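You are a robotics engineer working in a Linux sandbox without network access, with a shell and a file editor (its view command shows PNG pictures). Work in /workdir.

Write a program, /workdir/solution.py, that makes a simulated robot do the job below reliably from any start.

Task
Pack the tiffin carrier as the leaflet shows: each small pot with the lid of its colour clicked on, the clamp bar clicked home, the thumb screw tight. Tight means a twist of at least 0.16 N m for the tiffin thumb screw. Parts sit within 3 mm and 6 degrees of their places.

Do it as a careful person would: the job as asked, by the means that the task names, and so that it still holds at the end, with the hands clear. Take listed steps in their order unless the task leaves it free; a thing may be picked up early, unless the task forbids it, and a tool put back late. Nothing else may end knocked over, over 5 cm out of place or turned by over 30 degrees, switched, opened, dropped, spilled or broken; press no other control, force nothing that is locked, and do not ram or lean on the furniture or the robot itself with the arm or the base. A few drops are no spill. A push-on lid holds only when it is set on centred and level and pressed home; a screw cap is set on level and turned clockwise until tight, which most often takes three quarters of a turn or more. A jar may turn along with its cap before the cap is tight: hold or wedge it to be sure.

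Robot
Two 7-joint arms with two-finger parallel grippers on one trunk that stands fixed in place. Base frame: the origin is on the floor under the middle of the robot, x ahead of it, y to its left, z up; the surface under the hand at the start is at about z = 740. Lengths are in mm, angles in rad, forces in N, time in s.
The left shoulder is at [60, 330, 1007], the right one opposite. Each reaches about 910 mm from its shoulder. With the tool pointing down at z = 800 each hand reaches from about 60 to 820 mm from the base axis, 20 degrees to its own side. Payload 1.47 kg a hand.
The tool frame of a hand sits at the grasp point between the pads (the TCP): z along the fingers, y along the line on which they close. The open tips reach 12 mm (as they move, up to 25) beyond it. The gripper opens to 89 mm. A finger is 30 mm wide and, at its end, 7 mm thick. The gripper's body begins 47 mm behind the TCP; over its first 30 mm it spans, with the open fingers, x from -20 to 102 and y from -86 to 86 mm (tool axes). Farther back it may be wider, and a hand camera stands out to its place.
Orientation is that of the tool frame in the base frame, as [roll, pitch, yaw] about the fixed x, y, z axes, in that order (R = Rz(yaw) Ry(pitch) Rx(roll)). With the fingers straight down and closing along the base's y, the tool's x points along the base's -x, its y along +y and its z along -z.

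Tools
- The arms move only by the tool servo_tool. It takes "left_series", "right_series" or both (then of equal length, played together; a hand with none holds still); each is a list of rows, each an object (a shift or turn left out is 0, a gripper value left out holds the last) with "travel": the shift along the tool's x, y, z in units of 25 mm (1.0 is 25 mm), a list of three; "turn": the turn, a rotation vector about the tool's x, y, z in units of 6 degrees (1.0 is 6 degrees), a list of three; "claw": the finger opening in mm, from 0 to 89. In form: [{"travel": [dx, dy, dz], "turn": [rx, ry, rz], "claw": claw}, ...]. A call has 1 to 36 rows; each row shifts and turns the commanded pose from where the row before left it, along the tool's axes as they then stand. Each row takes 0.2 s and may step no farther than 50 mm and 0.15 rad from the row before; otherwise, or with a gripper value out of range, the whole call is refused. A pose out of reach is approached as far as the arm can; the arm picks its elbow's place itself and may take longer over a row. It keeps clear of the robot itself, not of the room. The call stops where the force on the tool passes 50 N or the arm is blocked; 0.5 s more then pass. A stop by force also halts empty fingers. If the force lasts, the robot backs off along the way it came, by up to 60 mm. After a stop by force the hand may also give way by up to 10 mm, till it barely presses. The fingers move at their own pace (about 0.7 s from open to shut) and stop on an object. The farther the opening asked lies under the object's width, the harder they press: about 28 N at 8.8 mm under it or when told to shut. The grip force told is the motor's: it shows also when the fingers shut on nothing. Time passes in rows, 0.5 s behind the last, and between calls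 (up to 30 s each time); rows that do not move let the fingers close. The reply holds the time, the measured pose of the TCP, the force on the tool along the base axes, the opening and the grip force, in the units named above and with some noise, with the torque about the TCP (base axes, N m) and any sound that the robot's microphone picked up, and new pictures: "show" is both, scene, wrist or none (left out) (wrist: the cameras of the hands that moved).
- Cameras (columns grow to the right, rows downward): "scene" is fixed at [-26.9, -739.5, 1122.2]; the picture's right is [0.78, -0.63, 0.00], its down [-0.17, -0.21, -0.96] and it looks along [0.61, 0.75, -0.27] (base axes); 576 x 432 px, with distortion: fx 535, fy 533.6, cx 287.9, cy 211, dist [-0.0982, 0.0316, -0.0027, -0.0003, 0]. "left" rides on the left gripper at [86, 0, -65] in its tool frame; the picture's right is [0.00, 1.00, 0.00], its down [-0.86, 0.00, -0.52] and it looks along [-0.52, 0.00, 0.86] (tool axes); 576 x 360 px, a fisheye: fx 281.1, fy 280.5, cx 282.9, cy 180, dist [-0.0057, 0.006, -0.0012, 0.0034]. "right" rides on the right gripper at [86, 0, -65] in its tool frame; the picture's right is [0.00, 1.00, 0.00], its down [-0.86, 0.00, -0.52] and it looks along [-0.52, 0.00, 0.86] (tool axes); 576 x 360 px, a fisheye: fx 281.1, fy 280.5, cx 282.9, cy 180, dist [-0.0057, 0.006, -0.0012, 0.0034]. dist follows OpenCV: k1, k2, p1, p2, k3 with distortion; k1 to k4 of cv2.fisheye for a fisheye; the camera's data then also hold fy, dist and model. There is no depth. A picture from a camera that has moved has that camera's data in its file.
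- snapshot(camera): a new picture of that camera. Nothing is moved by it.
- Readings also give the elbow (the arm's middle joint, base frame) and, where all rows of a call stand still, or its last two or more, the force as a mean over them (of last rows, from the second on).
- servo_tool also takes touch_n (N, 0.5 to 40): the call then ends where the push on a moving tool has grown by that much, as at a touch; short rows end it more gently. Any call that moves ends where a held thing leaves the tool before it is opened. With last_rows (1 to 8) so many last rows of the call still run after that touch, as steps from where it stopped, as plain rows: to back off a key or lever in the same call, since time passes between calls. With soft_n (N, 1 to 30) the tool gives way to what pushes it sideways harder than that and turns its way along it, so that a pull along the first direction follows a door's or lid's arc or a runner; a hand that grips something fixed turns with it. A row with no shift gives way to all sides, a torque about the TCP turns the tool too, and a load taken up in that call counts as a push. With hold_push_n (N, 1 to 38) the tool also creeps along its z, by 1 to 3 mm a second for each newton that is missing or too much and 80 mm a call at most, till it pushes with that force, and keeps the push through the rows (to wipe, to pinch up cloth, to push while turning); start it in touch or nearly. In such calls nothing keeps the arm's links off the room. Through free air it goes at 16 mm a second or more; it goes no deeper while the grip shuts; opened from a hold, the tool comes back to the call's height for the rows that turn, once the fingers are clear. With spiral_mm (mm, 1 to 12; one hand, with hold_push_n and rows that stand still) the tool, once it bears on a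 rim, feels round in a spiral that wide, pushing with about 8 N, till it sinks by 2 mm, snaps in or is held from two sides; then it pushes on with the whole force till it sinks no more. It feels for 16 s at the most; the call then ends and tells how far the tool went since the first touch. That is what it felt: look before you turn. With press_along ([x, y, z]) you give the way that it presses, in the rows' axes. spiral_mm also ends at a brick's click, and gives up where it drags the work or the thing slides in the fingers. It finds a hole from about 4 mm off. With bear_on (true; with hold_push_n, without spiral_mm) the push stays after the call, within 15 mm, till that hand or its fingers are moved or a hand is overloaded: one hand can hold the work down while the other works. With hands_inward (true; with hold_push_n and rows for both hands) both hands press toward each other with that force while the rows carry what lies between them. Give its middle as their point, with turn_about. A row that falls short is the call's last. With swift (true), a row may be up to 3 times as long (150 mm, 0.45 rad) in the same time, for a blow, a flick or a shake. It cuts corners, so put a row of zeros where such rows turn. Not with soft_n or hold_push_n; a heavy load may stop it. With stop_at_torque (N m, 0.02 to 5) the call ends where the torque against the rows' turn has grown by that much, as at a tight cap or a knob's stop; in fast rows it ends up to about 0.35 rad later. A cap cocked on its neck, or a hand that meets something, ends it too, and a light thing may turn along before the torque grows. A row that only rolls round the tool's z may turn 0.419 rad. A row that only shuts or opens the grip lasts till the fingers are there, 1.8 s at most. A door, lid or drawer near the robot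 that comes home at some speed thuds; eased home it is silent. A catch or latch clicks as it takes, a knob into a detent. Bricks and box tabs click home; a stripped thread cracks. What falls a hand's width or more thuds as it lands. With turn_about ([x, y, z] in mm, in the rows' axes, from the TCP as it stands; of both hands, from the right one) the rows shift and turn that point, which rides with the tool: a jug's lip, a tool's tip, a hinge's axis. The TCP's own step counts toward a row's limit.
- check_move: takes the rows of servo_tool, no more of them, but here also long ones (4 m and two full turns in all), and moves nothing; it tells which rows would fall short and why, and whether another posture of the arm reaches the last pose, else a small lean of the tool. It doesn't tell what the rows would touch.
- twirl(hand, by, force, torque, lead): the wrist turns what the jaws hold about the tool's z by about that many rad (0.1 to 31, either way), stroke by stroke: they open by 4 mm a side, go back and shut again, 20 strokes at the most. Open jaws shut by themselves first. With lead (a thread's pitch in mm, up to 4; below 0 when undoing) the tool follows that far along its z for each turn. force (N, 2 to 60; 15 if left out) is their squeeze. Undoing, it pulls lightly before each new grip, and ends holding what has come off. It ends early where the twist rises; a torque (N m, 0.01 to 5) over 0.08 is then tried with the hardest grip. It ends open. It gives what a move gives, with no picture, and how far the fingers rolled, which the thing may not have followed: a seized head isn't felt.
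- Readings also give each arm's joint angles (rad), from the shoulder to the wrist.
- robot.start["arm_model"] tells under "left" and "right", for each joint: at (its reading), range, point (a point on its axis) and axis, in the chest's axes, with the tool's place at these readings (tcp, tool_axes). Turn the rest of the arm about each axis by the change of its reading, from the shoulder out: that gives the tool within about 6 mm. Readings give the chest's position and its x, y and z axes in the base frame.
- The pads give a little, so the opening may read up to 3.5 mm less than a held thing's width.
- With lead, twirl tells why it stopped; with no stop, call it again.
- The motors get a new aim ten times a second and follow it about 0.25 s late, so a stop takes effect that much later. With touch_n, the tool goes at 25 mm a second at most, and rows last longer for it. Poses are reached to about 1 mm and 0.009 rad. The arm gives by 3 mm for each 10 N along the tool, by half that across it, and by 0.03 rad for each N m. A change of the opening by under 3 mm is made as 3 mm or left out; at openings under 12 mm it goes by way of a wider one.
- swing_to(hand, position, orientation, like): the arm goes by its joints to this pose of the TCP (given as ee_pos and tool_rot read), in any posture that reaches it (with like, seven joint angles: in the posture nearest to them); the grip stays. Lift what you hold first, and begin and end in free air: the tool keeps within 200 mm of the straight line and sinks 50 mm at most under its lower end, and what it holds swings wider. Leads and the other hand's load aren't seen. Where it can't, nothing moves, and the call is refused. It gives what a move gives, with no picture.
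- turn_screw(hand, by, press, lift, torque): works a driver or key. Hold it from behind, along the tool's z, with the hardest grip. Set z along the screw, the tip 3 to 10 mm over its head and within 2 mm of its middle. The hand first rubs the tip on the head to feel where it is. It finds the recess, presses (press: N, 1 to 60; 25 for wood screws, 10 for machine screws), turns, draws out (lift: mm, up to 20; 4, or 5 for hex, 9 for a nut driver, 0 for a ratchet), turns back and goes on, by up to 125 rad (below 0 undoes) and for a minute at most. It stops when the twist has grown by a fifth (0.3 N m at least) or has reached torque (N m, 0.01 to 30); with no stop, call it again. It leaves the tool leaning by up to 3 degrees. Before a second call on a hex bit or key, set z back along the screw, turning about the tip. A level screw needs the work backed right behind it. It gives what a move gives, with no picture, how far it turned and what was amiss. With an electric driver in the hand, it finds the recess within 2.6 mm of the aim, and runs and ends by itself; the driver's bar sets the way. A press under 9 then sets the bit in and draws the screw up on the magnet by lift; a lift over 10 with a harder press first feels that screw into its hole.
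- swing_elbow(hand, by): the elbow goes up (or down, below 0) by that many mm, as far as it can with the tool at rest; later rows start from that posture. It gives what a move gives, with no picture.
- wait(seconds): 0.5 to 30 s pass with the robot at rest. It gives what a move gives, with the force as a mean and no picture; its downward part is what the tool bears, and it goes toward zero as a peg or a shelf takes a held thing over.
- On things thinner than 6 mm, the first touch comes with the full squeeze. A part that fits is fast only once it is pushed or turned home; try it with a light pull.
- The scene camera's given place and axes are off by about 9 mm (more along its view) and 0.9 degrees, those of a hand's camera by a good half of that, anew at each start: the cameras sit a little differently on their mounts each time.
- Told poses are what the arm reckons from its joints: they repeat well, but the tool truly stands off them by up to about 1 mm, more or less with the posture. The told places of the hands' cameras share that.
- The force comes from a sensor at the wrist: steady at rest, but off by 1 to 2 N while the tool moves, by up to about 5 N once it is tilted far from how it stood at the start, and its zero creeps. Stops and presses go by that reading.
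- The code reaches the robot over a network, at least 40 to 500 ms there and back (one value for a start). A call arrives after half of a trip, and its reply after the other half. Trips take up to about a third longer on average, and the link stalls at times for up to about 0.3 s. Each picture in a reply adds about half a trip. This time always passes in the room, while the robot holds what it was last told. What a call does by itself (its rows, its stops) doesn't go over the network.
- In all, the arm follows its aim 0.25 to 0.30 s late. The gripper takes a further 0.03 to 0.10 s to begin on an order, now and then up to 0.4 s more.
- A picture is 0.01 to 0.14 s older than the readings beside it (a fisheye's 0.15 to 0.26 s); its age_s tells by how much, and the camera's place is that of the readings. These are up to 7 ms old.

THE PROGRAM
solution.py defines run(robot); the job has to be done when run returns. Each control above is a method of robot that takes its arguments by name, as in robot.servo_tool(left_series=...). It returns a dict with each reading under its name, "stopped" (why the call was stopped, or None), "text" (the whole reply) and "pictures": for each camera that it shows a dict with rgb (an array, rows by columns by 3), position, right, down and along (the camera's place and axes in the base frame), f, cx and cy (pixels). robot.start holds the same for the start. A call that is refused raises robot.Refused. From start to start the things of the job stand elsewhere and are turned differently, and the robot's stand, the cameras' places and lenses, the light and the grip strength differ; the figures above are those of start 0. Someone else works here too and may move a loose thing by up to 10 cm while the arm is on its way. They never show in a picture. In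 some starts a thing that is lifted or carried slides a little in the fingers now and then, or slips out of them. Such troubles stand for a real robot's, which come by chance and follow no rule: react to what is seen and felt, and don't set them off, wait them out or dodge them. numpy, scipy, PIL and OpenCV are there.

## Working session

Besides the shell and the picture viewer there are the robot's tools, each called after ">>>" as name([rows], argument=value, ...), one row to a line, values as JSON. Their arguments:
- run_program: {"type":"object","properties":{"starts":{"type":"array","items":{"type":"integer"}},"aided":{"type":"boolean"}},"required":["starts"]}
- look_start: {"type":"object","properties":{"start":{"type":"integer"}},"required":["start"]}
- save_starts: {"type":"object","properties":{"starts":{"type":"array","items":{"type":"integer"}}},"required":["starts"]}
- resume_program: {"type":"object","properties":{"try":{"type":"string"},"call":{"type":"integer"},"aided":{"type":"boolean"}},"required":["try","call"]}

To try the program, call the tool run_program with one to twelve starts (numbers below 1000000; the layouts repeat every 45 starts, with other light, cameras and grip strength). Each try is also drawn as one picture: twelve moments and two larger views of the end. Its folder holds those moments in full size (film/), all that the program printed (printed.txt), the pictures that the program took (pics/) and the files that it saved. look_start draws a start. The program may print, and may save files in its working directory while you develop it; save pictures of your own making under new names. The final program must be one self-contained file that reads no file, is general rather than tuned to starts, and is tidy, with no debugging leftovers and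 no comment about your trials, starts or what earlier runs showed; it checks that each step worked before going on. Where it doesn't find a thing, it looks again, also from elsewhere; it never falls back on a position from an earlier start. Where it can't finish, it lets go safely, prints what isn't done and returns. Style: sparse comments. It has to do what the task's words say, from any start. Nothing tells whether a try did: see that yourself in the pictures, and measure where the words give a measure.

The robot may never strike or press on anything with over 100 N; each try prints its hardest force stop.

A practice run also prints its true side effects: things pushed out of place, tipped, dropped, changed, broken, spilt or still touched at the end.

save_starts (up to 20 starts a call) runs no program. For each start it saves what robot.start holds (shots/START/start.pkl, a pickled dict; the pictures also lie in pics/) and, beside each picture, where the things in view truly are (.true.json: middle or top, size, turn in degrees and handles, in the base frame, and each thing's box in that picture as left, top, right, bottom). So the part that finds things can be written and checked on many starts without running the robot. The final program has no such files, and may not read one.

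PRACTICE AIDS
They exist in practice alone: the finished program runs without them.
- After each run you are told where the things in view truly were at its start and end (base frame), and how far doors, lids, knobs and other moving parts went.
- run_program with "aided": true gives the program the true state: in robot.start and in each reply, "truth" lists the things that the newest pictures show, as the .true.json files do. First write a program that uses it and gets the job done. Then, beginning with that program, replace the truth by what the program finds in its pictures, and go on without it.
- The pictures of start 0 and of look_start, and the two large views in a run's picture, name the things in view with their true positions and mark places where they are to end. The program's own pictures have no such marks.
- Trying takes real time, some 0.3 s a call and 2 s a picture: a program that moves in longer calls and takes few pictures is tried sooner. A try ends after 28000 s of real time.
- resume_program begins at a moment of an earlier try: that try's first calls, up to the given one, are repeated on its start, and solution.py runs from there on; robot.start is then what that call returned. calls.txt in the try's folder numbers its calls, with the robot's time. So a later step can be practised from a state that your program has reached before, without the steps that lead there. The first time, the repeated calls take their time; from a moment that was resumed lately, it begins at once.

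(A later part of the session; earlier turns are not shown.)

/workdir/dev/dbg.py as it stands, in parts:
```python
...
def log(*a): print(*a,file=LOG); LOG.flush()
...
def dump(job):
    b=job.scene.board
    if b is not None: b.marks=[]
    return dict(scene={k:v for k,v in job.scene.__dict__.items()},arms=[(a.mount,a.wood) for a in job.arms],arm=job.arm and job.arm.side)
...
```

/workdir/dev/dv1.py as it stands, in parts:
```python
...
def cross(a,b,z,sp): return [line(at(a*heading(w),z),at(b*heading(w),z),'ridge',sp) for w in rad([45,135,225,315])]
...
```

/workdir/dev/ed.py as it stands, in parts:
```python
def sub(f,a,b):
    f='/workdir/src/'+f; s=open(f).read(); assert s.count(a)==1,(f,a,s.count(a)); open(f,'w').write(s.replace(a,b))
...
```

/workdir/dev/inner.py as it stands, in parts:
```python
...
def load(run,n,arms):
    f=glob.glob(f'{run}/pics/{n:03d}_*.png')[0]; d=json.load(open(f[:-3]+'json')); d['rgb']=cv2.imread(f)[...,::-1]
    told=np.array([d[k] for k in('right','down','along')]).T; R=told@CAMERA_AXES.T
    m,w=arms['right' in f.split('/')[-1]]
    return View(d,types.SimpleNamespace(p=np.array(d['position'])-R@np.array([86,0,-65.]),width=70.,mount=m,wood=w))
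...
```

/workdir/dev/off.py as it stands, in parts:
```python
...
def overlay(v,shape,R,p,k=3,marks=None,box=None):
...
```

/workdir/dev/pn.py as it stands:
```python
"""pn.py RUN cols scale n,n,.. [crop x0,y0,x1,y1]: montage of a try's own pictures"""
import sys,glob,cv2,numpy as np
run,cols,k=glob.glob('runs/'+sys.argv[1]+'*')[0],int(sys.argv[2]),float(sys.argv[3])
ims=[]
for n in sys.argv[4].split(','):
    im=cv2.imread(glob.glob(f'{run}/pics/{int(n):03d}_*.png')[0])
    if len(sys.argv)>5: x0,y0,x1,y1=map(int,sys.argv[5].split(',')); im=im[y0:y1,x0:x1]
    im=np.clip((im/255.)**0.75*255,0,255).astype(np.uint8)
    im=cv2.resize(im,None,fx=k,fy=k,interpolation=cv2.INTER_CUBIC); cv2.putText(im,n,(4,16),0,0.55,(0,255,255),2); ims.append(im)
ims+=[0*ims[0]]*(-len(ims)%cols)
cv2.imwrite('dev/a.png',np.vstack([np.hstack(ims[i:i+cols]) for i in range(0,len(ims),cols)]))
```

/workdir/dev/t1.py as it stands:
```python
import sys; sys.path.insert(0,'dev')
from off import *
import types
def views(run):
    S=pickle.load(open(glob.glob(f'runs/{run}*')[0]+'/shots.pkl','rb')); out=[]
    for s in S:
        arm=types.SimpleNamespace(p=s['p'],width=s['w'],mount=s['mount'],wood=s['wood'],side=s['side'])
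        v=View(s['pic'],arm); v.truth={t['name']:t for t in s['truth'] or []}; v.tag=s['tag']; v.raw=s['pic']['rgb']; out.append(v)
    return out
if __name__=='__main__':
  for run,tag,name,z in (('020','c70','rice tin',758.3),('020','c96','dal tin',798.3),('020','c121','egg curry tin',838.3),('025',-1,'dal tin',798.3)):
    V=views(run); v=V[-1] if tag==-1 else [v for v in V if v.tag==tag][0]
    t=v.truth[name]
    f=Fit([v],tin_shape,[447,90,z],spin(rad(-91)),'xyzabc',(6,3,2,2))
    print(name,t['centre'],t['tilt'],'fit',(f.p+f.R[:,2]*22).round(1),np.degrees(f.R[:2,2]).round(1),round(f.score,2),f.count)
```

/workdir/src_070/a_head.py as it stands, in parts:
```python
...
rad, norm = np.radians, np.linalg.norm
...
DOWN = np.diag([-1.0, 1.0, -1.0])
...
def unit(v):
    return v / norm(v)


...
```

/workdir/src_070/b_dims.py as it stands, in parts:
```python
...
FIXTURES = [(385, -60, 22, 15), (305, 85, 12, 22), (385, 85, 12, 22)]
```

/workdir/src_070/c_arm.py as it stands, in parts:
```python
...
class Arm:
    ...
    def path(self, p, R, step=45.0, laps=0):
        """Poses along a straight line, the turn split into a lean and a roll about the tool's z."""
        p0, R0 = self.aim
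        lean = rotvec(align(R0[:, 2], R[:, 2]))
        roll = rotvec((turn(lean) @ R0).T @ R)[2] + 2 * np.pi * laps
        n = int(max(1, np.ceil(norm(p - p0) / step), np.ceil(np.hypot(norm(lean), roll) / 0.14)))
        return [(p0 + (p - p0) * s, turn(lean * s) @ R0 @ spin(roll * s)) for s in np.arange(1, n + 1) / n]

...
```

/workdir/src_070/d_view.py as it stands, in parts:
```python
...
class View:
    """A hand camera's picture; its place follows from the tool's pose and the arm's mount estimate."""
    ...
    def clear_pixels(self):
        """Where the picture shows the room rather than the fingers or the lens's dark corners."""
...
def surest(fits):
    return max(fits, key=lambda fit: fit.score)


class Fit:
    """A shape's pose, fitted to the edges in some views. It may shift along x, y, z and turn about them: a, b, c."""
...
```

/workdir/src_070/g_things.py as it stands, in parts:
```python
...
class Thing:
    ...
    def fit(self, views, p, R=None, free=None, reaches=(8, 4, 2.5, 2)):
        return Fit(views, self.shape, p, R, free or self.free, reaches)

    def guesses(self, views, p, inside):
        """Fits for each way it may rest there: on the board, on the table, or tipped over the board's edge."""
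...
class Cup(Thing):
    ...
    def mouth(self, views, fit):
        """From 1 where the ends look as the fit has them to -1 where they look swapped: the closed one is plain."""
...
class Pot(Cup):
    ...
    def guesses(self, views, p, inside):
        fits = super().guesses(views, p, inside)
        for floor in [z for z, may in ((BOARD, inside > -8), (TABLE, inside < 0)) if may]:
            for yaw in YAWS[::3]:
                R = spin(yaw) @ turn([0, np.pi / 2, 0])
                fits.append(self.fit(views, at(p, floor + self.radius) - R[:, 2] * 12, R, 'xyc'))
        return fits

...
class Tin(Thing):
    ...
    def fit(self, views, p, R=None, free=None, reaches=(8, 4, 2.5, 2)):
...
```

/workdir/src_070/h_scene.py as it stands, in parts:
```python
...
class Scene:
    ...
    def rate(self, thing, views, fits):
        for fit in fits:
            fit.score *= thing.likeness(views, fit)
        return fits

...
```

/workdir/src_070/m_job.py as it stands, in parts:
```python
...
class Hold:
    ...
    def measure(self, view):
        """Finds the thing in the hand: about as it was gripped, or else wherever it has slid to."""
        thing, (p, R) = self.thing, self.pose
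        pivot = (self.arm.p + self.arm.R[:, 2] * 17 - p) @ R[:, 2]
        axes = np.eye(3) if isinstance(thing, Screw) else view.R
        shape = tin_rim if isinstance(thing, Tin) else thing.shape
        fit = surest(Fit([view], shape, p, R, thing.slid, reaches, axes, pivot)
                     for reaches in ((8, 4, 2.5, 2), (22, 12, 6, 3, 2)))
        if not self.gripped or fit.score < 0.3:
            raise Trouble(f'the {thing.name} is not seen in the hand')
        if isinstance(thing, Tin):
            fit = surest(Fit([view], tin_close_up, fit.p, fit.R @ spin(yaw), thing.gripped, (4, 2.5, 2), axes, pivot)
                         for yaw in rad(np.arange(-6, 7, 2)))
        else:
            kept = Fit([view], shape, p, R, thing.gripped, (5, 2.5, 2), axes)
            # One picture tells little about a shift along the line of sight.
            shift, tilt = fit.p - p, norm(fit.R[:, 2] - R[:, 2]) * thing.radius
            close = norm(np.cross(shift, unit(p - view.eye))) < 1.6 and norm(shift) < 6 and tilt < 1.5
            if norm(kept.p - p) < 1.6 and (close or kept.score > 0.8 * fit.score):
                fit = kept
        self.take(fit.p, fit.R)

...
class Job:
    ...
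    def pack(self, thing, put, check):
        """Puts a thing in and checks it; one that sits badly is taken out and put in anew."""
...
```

```bash
cd /workdir && cat > dev/ih1.py <<'E'
import sys; sys.path.insert(0,'dev')
from inner import *
import re
D=[]
for st,ns in (('211',(230,237,327,352,447)),('243',(217,311))):
    arms=pickle.load(open(f'runs/071_start{st}/states.pkl','rb'))[5][2]['arms']
    for n in ns:
        f=glob.glob(f'runs/070_start{st}/pics/{n:03d}_*.png')[0]
        v=load('runs/070_start'+st,n,arms)
        d=json.load(open(f[:-3]+'json')); d['rgb']=cv2.imread(f)[...,::-1].copy()
        s=dict(pic=d,p=v.p,w=33.6,mount=v.arm.mount,wood=v.arm.wood,side='right')
        z=3.5 if st=='211' and n>230 else 0
        D.append((st+'/%d'%n,'chutney pot',s,np.array([5.7,0,39.1+z])))
for f in sorted(glob.glob('runs/04[9]*/log.txt')+glob.glob('runs/05[0-9]*/log.txt')+glob.glob('runs/06[0-3]*/log.txt')):
    run=f[:-8]; want=[]
    for l in open(f):
        if l.startswith('  shot'): shot=int(l.split()[1])
        m=re.match(r'    hold ((?:pickle|chutney) pot(?: lid)?) \[(.*?)\] ax \[(.*?)\].* err \[(.*?)\].* tilt (\d+)/(\d+)',l)
        if m and int(m[6])<2 and m[1] not in [w[1] for w in want]:
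            p=np.array(m[2].split(),float)
            if int(m[5])>2: p=np.array([5.7,0,39.1])
            want.append((shot,m[1],p))
    if want and glob.glob(run+'/shots.pkl'):
        S=pickle.load(open(run+'/shots.pkl','rb'))
        D+=[(run[5:],name,S[shot],p) for shot,name,p in want if shot<len(S)]
pickle.dump(D,open('dev/ih.pkl','wb')); print(len(D))
ims=[]
for tag,name,s,p in D[:8]:
    v=View(s['pic'],types.SimpleNamespace(p=s['p'],width=s['w'],mount=s['mount'],wood=s['wood'])); 
    v.raw=(np.clip((s['pic']['rgb']/255.)**0.6*255,0,255)*(0.7+0.3*v.clear[...,None])).astype(np.uint8)
    ims.append(overlay(v,pot_shape if name.endswith('pot') else cap_shape,v.R@DOWN,v.p+v.R@p,3,box=320)[...,::-1])
cv2.imwrite('dev/a.png',np.vstack([np.hstack(ims[i:i+4]) for i in (0,4)]))
E
timeout 550 python3 dev/ih1.py
```

```text
217
```

View /workdir/dev/a.png

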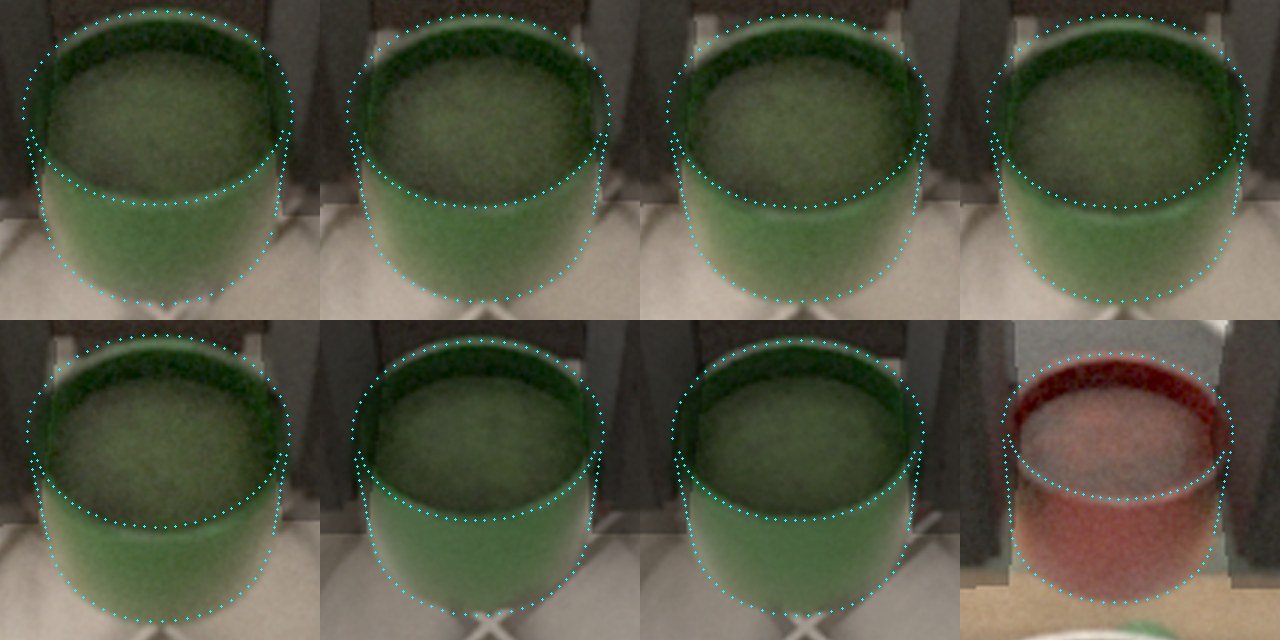

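```bash
cd /workdir && cat > dev/ih2.py <<'E'
import sys; sys.path.insert(0,'dev')
from t1 import *
D=pickle.load(open('dev/ih.pkl','rb')); rng=np.random.default_rng(0)
def tail(v,shape,p,R,fit,radius):
    kept=Fit([v],shape,p,R,'xy',(5,2.5,2),v.R)
    shift,tilt=fit.p-p,norm(fit.R[:,2]-R[:,2])*radius
    close=norm(np.cross(shift,unit(p-v.eye)))<1.6 and norm(shift)<6 and tilt<1.5
    return kept if norm(kept.p-p)<1.6 and (close or kept.score>0.8*fit.score) else fit
def variants(v,shape,p,R,radius):
    pivot=(v.p+v.R[:,2]*17-p)@R[:,2]; RS=((8,4,2.5,2),(22,12,6,3,2))
    A=[Fit([v],shape,p,R,'xyzb',r,v.R,pivot) for r in RS]
    B=[Fit([v],shape,p,R,'xyz',r,v.R,pivot) for r in RS]
    C=[Fit([v],shape,p+v.R[:,2]*z,R,'xyz',(5,3,2),v.R,pivot) for z in (0,3,6)]
    pen=lambda f:f.score-0.5*norm(f.R[:,2]-R[:,2])
    pen2=lambda f:pen(f)-0.06*(f in A)
    out={'now':surest(A),'pen':max(A,key=pen),'penB':max(A+B,key=pen2),'penC':max(A+C,key=pen2),'C':surest(C)}
    return {k:(tail(v,shape,p,R,f,radius),f.score) for k,f in out.items()}
res={}
for i,(tag,name,s,true) in enumerate(D):
    if name!='chutney pot' and i%3: continue
    v=View(s['pic'],types.SimpleNamespace(p=s['p'],width=s['w'],mount=s['mount'],wood=s['wood']))
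    shape,radius=(pot_shape,17) if name.endswith('pot') else (cap_shape,20)
    for slide in (0,0,0,3.5,3.5) if name=='chutney pot' else (0,3.5):
        p=v.p+v.R@(true+rng.normal(size=3)*[0.5,0.2,0.5]-[0,0,slide])
        for k,(f,sc) in variants(v,shape,p,v.R@DOWN,radius).items():
            e=(f.p-v.p)@v.R-true; tilt=np.degrees(norm(f.R[:,2]+v.R[:,2]))
            res.setdefault((name,slide,k),[]).append([*e,tilt,sc])
for k in sorted(res):
    r=np.array(res[k]); print(k,len(r),'rms',np.sqrt((r[:,:4]**2).mean(0)).round(2),'tilt>4: %d  xy>2: %d  z>2.5: %d'%((r[:,3]>4).sum(),(norm(r[:,:2],axis=1)>2).sum(),(abs(r[:,2])>2.5).sum()),'minscore %.2f'%r[:,4].min())
E
timeout 570 python3 dev/ih2.py
```

```text
('chutney pot', 0, 'C') 180 rms [0.41 0.14 0.5  0.  ] tilt>4: 0  xy>2: 0  z>2.5: 0 minscore 0.42
('chutney pot', 0, 'now') 180 rms [ 1.2   0.22  3.86 13.31] tilt>4: 14  xy>2: 14  z>2.5: 14 minscore 0.39
('chutney pot', 0, 'pen') 180 rms [0.41 0.14 0.49 0.1 ] tilt>4: 0  xy>2: 0  z>2.5: 0 minscore 0.39
('chutney pot', 0, 'penB') 180 rms [0.41 0.14 0.5  0.  ] tilt>4: 0  xy>2: 0  z>2.5: 0 minscore 0.43
('chutney pot', 0, 'penC') 180 rms [0.41 0.14 0.5  0.  ] tilt>4: 0  xy>2: 0  z>2.5: 0 minscore 0.44
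('chutney pot', 3.5, 'C') 120 rms [1.59 0.19 2.3  0.  ] tilt>4: 0  xy>2: 33  z>2.5: 47 minscore 0.42
('chutney pot', 3.5, 'now') 120 rms [ 1.85  0.32  3.9  15.42] tilt>4: 12  xy>2: 17  z>2.5: 18 minscore 0.47
('chutney pot', 3.5, 'pen') 120 rms [1.23 0.18 1.95 1.62] tilt>4: 3  xy>2: 11  z>2.5: 11 minscore 0.47
('chutney pot', 3.5, 'penB') 120 rms [1.3  0.19 1.77 1.02] tilt>4: 0  xy>2: 18  z>2.5: 24 minscore 0.43
('chutney pot', 3.5, 'penC') 120 rms [1.47 0.19 2.05 0.91] tilt>4: 0  xy>2: 27  z>2.5: 36 minscore 0.44
('chutney pot lid', 0, 'C') 18 rms [0.51 0.19 1.81 0.  ] tilt>4: 0  xy>2: 0  z>2.5: 1 minscore 0.15
('chutney pot lid', 0, 'now') 18 rms [0.82 0.06 3.71 1.04] tilt>4: 1  xy>2: 1  z>2.5: 1 minscore 0.77
('chutney pot lid', 0, 'pen') 18 rms [0.82 0.06 3.71 1.04] tilt>4: 1  xy>2: 1  z>2.5: 1 minscore 0.77
('chutney pot lid', 0, 'penB') 18 rms [0.82 0.06 3.71 1.04] tilt>4: 1  xy>2: 1  z>2.5: 1 minscore 0.76
('chutney pot lid', 0, 'penC') 18 rms [0.82 0.06 3.71 1.04] tilt>4: 1  xy>2: 1  z>2.5: 1 minscore 0.77
('chutney pot lid', 3.5, 'C') 18 rms [1.79 0.11 0.99 0.  ] tilt>4: 0  xy>2: 1  z>2.5: 2 minscore 0.25
('chutney pot lid', 3.5, 'now') 18 rms [1.03 0.11 3.78 1.31] tilt>4: 1  xy>2: 1  z>2.5: 2 minscore 0.77
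('chutney pot lid', 3.5, 'pen') 18 rms [1.02 0.11 3.78 1.3 ] tilt>4: 1  xy>2: 1  z>2.5: 2 minscore 0.77
('chutney pot lid', 3.5, 'penB') 18 rms [0.89 0.11 3.74 1.04] tilt>4: 1  xy>2: 1  z>2.5: 2 minscore 0.77
('chutney pot lid', 3.5, 'penC') 18 rms [0.89 0.11 3.74 1.04] tilt>4: 1  xy>2: 1  z>2.5: 2 minscore 0.77
('pickle pot', 0, 'C') 18 rms [0.49 0.12 0.5  0.  ] tilt>4: 0  xy>2: 0  z>2.5: 0 minscore 0.71
('pickle pot', 0, 'now') 18 rms [0.46 0.12 0.49 0.09] tilt>4: 0  xy>2: 0  z>2.5: 0 minscore 0.74
('pickle pot', 0, 'pen') 18 rms [0.46 0.12 0.49 0.09] tilt>4: 0  xy>2: 0  z>2.5: 0 minscore 0.74
('pickle pot', 0, 'penB') 18 rms [0.49 0.12 0.5  0.  ] tilt>4: 0  xy>2: 0  z>2.5: 0 minscore 0.71
('pickle pot', 0, 'penC') 18 rms [0.49 0.12 0.5  0.  ] tilt>4: 0  xy>2: 0  z>2.5: 0 minscore 0.71
('pickle pot', 3.5, 'C') 18 rms [0.93 0.12 1.21 0.  ] tilt>4: 0  xy>2: 1  z>2.5: 1 minscore 0.71
('pickle pot', 3.5, 'now') 18 rms [0.46 0.13 0.66 0.94] tilt>4: 0  xy>2: 0  z>2.5: 0 minscore 0.74
('pickle pot', 3.5, 'pen') 18 rms [0.46 0.13 0.66 0.94] tilt>4: 0  xy>2: 0  z>2.5: 0 minscore 0.74
('pickle pot', 3.5, 'penB') 18 rms [0.67 0.12 0.76 0.64] tilt>4: 0  xy>2: 0  z>2.5: 0 minscore 0.71
('pickle pot', 3.5, 'penC') 18 rms [0.66 0.12 0.76 0.64] tilt>4: 0  xy>2: 0  z>2.5: 0 minscore 0.71
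('pickle pot lid', 0, 'C') 17 rms [0.46 0.05 0.5  0.  ] tilt>4: 0  xy>2: 0  z>2.5: 0 minscore 0.97
('pickle pot lid', 0, 'now') 17 rms [0.46 0.05 0.5  0.  ] tilt>4: 0  xy>2: 0  z>2.5: 0 minscore 0.97
('pickle pot lid', 0, 'pen') 17 rms [0.46 0.05 0.5  0.  ] tilt>4: 0  xy>2: 0  z>2.5: 0 minscore 0.97
('pickle pot lid', 0, 'penB') 17 rms [0.46 0.05 0.5  0.  ] tilt>4: 0  xy>2: 0  z>2.5: 0 minscore 0.97
('pickle pot lid', 0, 'penC') 17 rms [0.46 0.05 0.5  0.  ] tilt>4: 0  xy>2: 0  z>2.5: 0 minscore 0.97
('pickle pot lid', 3.5, 'C') 17 rms [0.53 0.04 0.62 0.  ] tilt>4: 0  xy>2: 0  z>2.5: 0 minscore 0.97
('pickle pot lid', 3.5, 'now') 17 rms [0.73 0.04 0.77 0.53] tilt>4: 0  xy>2: 0  z>2.5: 0 minscore 0.97
('pickle pot lid', 3.5, 'pen') 17 rms [0.71 0.04 0.76 0.5 ] tilt>4: 0  xy>2: 0  z>2.5: 0 minscore 0.97
('pickle pot lid', 3.5, 'penB') 17 rms [0.53 0.04 0.62 0.  ] tilt>4: 0  xy>2: 0  z>2.5: 0 minscore 0.97
('pickle pot lid', 3.5, 'penC') 17 rms [0.53 0.04 0.62 0.  ] tilt>4: 0  xy>2: 0  z>2.5: 0 minscore 0.97
```

```bash
cd /workdir && python3 - <<'E'
import sys; sys.path.insert(0,'dev')
from ed import *
sub('m_job.py','''        fit = surest(Fit([view], shape, p, R, thing.slid, reaches, axes, pivot)
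                     for reaches in ((8, 4, 2.5, 2), (22, 12, 6, 3, 2)))
''','''        fits = [Fit([view], shape, p, R, thing.slid, reaches, axes, pivot)
                for reaches in ((8, 4, 2.5, 2), (22, 12, 6, 3, 2))]
        # Small parts are too light to tilt readily.
        fit = max(fits, key=lambda fit: fit.score - 0.5 * thing.small * norm(fit.R[:, 2] - R[:, 2]))
''')
E
python3 dev/mk.py 7 071_start208 6
cat > dev/ly0.py <<'E'
import sys; sys.path.insert(0,'dev')
from inner import *
st=pickle.load(open('runs/071_start208/states.pkl','rb'))[6][2]; arms=st['arms']
sc=Scene(); allt={t.name:t for t in [sc.frame]+sc.loose}
for n,(p,R) in st['things'].items(): allt[n].p,allt[n].R=p,R
for n in st['packed']: sc.pack(allt[n])
sc.board=Fit([],board_shape,*st['board']); sc.screw.holder=sc.board.p+sc.board.R@FIXTURES[0][:3]
t=allt['chutney pot']
def desc(p,R): return f'mid {(p+R[:,2]*12).round(1)} axis {R[:,2].round(2)}'
print('survey',desc(t.p,t.R))
for n in (206,208,211,213,216,219,221,223,225,329,331,333):
    v=load('runs/070_start208',n,arms); v.width=46.; v.clear=v.clear_pixels()
    fits=t.guesses([v],np.array([253,-245,740.]),-32.); raw=[f.score for f in fits]; sc.rate(t,[v],fits)
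    print(n)
    for i in np.argsort([-f.score for f in fits])[:3]:
        f=fits[i]; print('    %.2f raw %.2f mouth %.2f'%(f.score,raw[i],t.mouth([v],f)),desc(f.p,f.R))
E
python3 dev/ly0.py; python3 dev/pn.py 070_start208 4 2.5 206,208,211,221,329,331,333,352 215,55,345,225;python3 - <<'E'
import pickle
S=pickle.load(open('/workdir/runs/071_start208/shots.pkl','rb'))
print([t for s in S for t in s['truth'] or [] if t['name']=='chutney pot'][0])
E
```

```text
resume at call 179
survey mid [ 252.6 -244.7  757. ] axis [-0.99  0.16  0.  ]
206
    0.44 raw 0.62 mouth 0.00 mid [ 250.7 -244.8  757. ] axis [ 0.99 -0.15  0.  ]
    0.43 raw 0.61 mouth 0.00 mid [ 250.7 -244.8  757. ] axis [ 0.99 -0.15  0.  ]
    0.43 raw 0.43 mouth 0.85 mid [ 252.9 -245.2  752. ] axis [0. 0. 1.]
208
    0.71 raw 0.81 mouth 0.72 mid [ 252.8 -245.1  757. ] axis [-0.99  0.15  0.  ]
    0.71 raw 0.81 mouth 0.72 mid [ 252.8 -245.1  757. ] axis [-0.99  0.15  0.  ]
    0.33 raw 0.33 mouth 0.74 mid [ 245.5 -243.7  752. ] axis [0. 0. 1.]
211
    0.46 raw 0.66 mouth 0.00 mid [ 250.6 -244.6  757. ] axis [ 0.99 -0.17  0.  ]
    0.46 raw 0.66 mouth 0.00 mid [ 250.6 -244.6  757. ] axis [ 0.99 -0.17  0.  ]
    0.40 raw 0.57 mouth 0.00 mid [ 252.5 -244.9  757. ] axis [-0.98  0.18  0.  ]
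213
    0.43 raw 0.43 mouth 0.85 mid [ 253.2 -245.6  752. ] axis [0. 0. 1.]
    0.40 raw 0.58 mouth 0.00 mid [ 250.5 -244.8  757. ] axis [ 0.98 -0.17  0.  ]
    0.40 raw 0.57 mouth 0.00 mid [ 250.5 -244.8  757. ] axis [ 0.98 -0.17  0.  ]
216
    0.69 raw 0.80 mouth 0.63 mid [ 252.8 -245.3  757. ] axis [-0.99  0.15  0.  ]
    0.69 raw 0.80 mouth 0.63 mid [ 252.8 -245.3  757. ] axis [-0.99  0.15  0.  ]
    0.35 raw 0.35 mouth 0.74 mid [ 245.6 -244.   752. ] axis [0. 0. 1.]
219
    0.44 raw 0.62 mouth 0.00 mid [ 250.7 -244.4  757. ] axis [ 0.99 -0.17  0.  ]
    0.43 raw 0.62 mouth 0.00 mid [ 250.7 -244.4  757. ] axis [ 0.99 -0.17  0.  ]
    0.39 raw 0.56 mouth 0.00 mid [ 252.7 -244.7  757. ] axis [-0.98  0.18  0.  ]
221
    0.48 raw 0.69 mouth 0.00 mid [ 250.4 -244.6  757. ] axis [ 0.99 -0.17  0.  ]
    0.47 raw 0.68 mouth 0.00 mid [ 250.4 -244.7  757. ] axis [ 0.99 -0.17  0.  ]
    0.41 raw 0.59 mouth 0.00 mid [ 252.4 -245.   757. ] axis [-0.99  0.17  0.  ]
223
    0.43 raw 0.61 mouth 0.00 mid [ 250.8 -244.4  757. ] axis [ 0.99 -0.17  0.  ]
    0.43 raw 0.61 mouth 0.00 mid [ 250.8 -244.4  757. ] axis [ 0.99 -0.17  0.  ]
    0.42 raw 0.42 mouth 0.85 mid [ 252.3 -244.7  752. ] axis [0. 0. 1.]
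225
    0.66 raw 0.78 mouth 0.59 mid [ 253.2 -245.2  757. ] axis [-0.99  0.14  0.  ]
    0.66 raw 0.78 mouth 0.59 mid [ 253.2 -245.2  757. ] axis [-0.99  0.14  0.  ]
    0.35 raw 0.35 mouth 0.74 mid [ 246. -244.  752.] axis [0. 0. 1.]
329
    0.44 raw 0.44 mouth 0.85 mid [ 252.3 -245.3  752. ] axis [0. 0. 1.]
    0.41 raw 0.59 mouth 0.00 mid [ 250.9 -244.8  757. ] axis [ 0.99 -0.16  0.  ]
    0.41 raw 0.59 mouth 0.00 mid [ 250.9 -244.8  757. ] axis [ 0.99 -0.16  0.  ]
331
    0.55 raw 0.68 mouth 0.44 mid [ 252.7 -245.1  757. ] axis [-0.99  0.16  0.  ]
    0.55 raw 0.68 mouth 0.44 mid [ 252.7 -245.1  757. ] axis [-0.99  0.16  0.  ]
    0.35 raw 0.35 mouth 0.80 mid [ 248.2 -244.5  752. ] axis [0. 0. 1.]
333
    0.61 raw 0.73 mouth 0.56 mid [ 253.4 -245.6  757. ] axis [-0.99  0.16  0.  ]
    0.53 raw 0.64 mouth 0.50 mid [ 253.5 -245.8  757. ] axis [-0.98  0.18  0.  ]
    0.32 raw 0.62 mouth -0.72 mid [ 251.6 -245.3  757. ] axis [ 0.99 -0.16  0.  ]
{'name': 'chutney pot', 'centre': [253.0, -245.0, 757.0], 'size': [34.0, 34.0, 24.0], 'yaw': 81.0, 'tilt': 90, 'foot_top_z': [737.0, 777.0]}
```

View /workdir/dev/a.png

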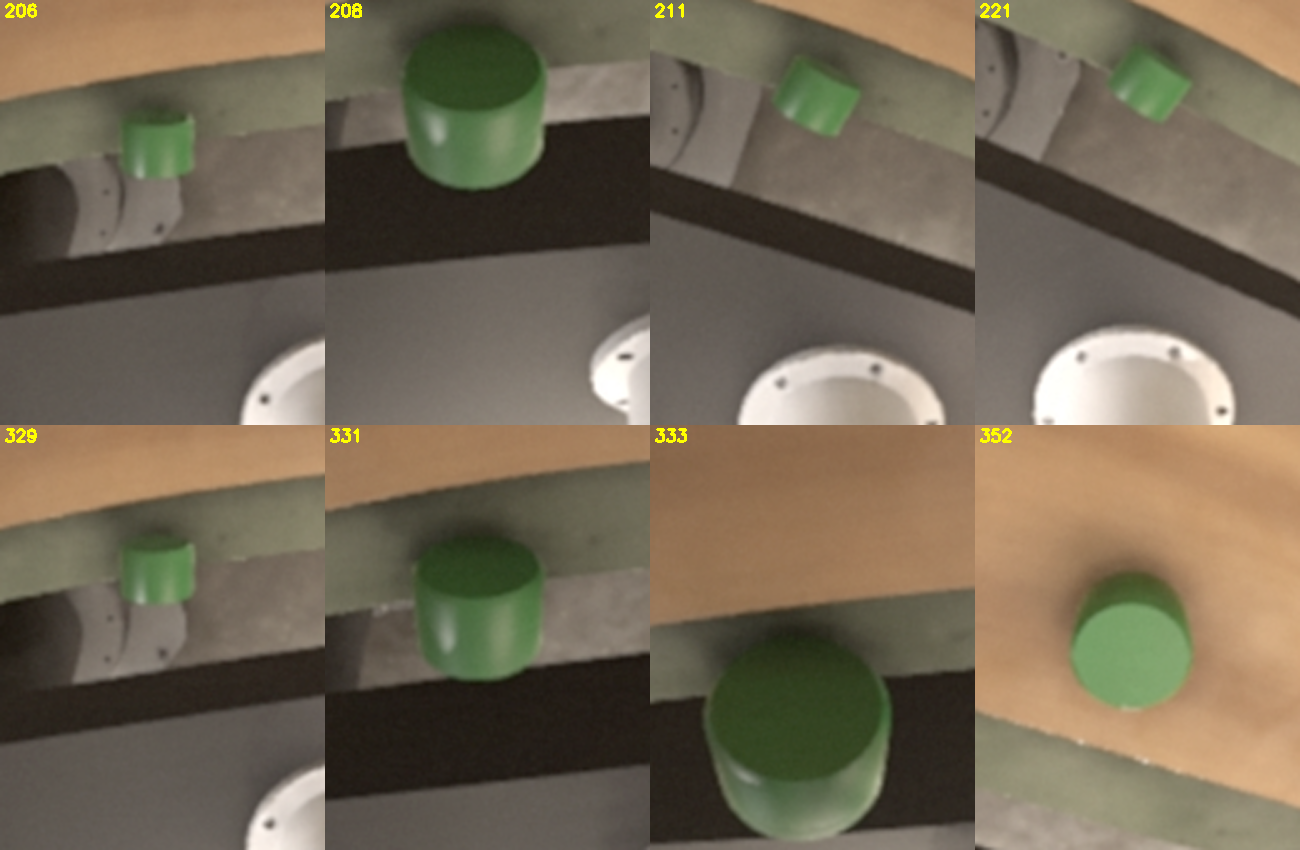

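```bash
cd /workdir && ls && diff -r src src_070; wc -l src/*.py dev/final_070.py
```

```text
__pycache__
dev
pics
runs
shots
solution.py
src
src_029
src_038
src_043
src_046
src_050
src_052
src_054
src_058
src_061
src_064
src_066
src_069
src_070
src_old
start0
diff -r src/e_shapes.py src_070/e_shapes.py
57c57
<     return [arc(17.0, 23.5, 'hue', spacing=1.2)]
---
>     return [arc(16.2, 24, 'ridge', spacing=1.2)]
diff -r src/m_job.py src_070/m_job.py
71,74c71,72
<         fits = [Fit([view], shape, p, R, thing.slid, reaches, axes, pivot)
<                 for reaches in ((8, 4, 2.5, 2), (22, 12, 6, 3, 2))]
<         # Small parts are too light to tilt readily.
<         fit = max(fits, key=lambda fit: fit.score - 0.5 * thing.small * norm(fit.R[:, 2] - R[:, 2]))
---
>         fit = surest(Fit([view], shape, p, R, thing.slid, reaches, axes, pivot)
>                      for reaches in ((8, 4, 2.5, 2), (22, 12, 6, 3, 2)))
    73 src/a_head.py
    11 src/b_dims.py
   203 src/c_arm.py
   220 src/d_view.py
   111 src/e_shapes.py
    72 src/f_maps.py
   341 src/g_things.py
   295 src/h_scene.py
   712 src/m_job.py
  2036 dev/final_070.py
  4074 total
```

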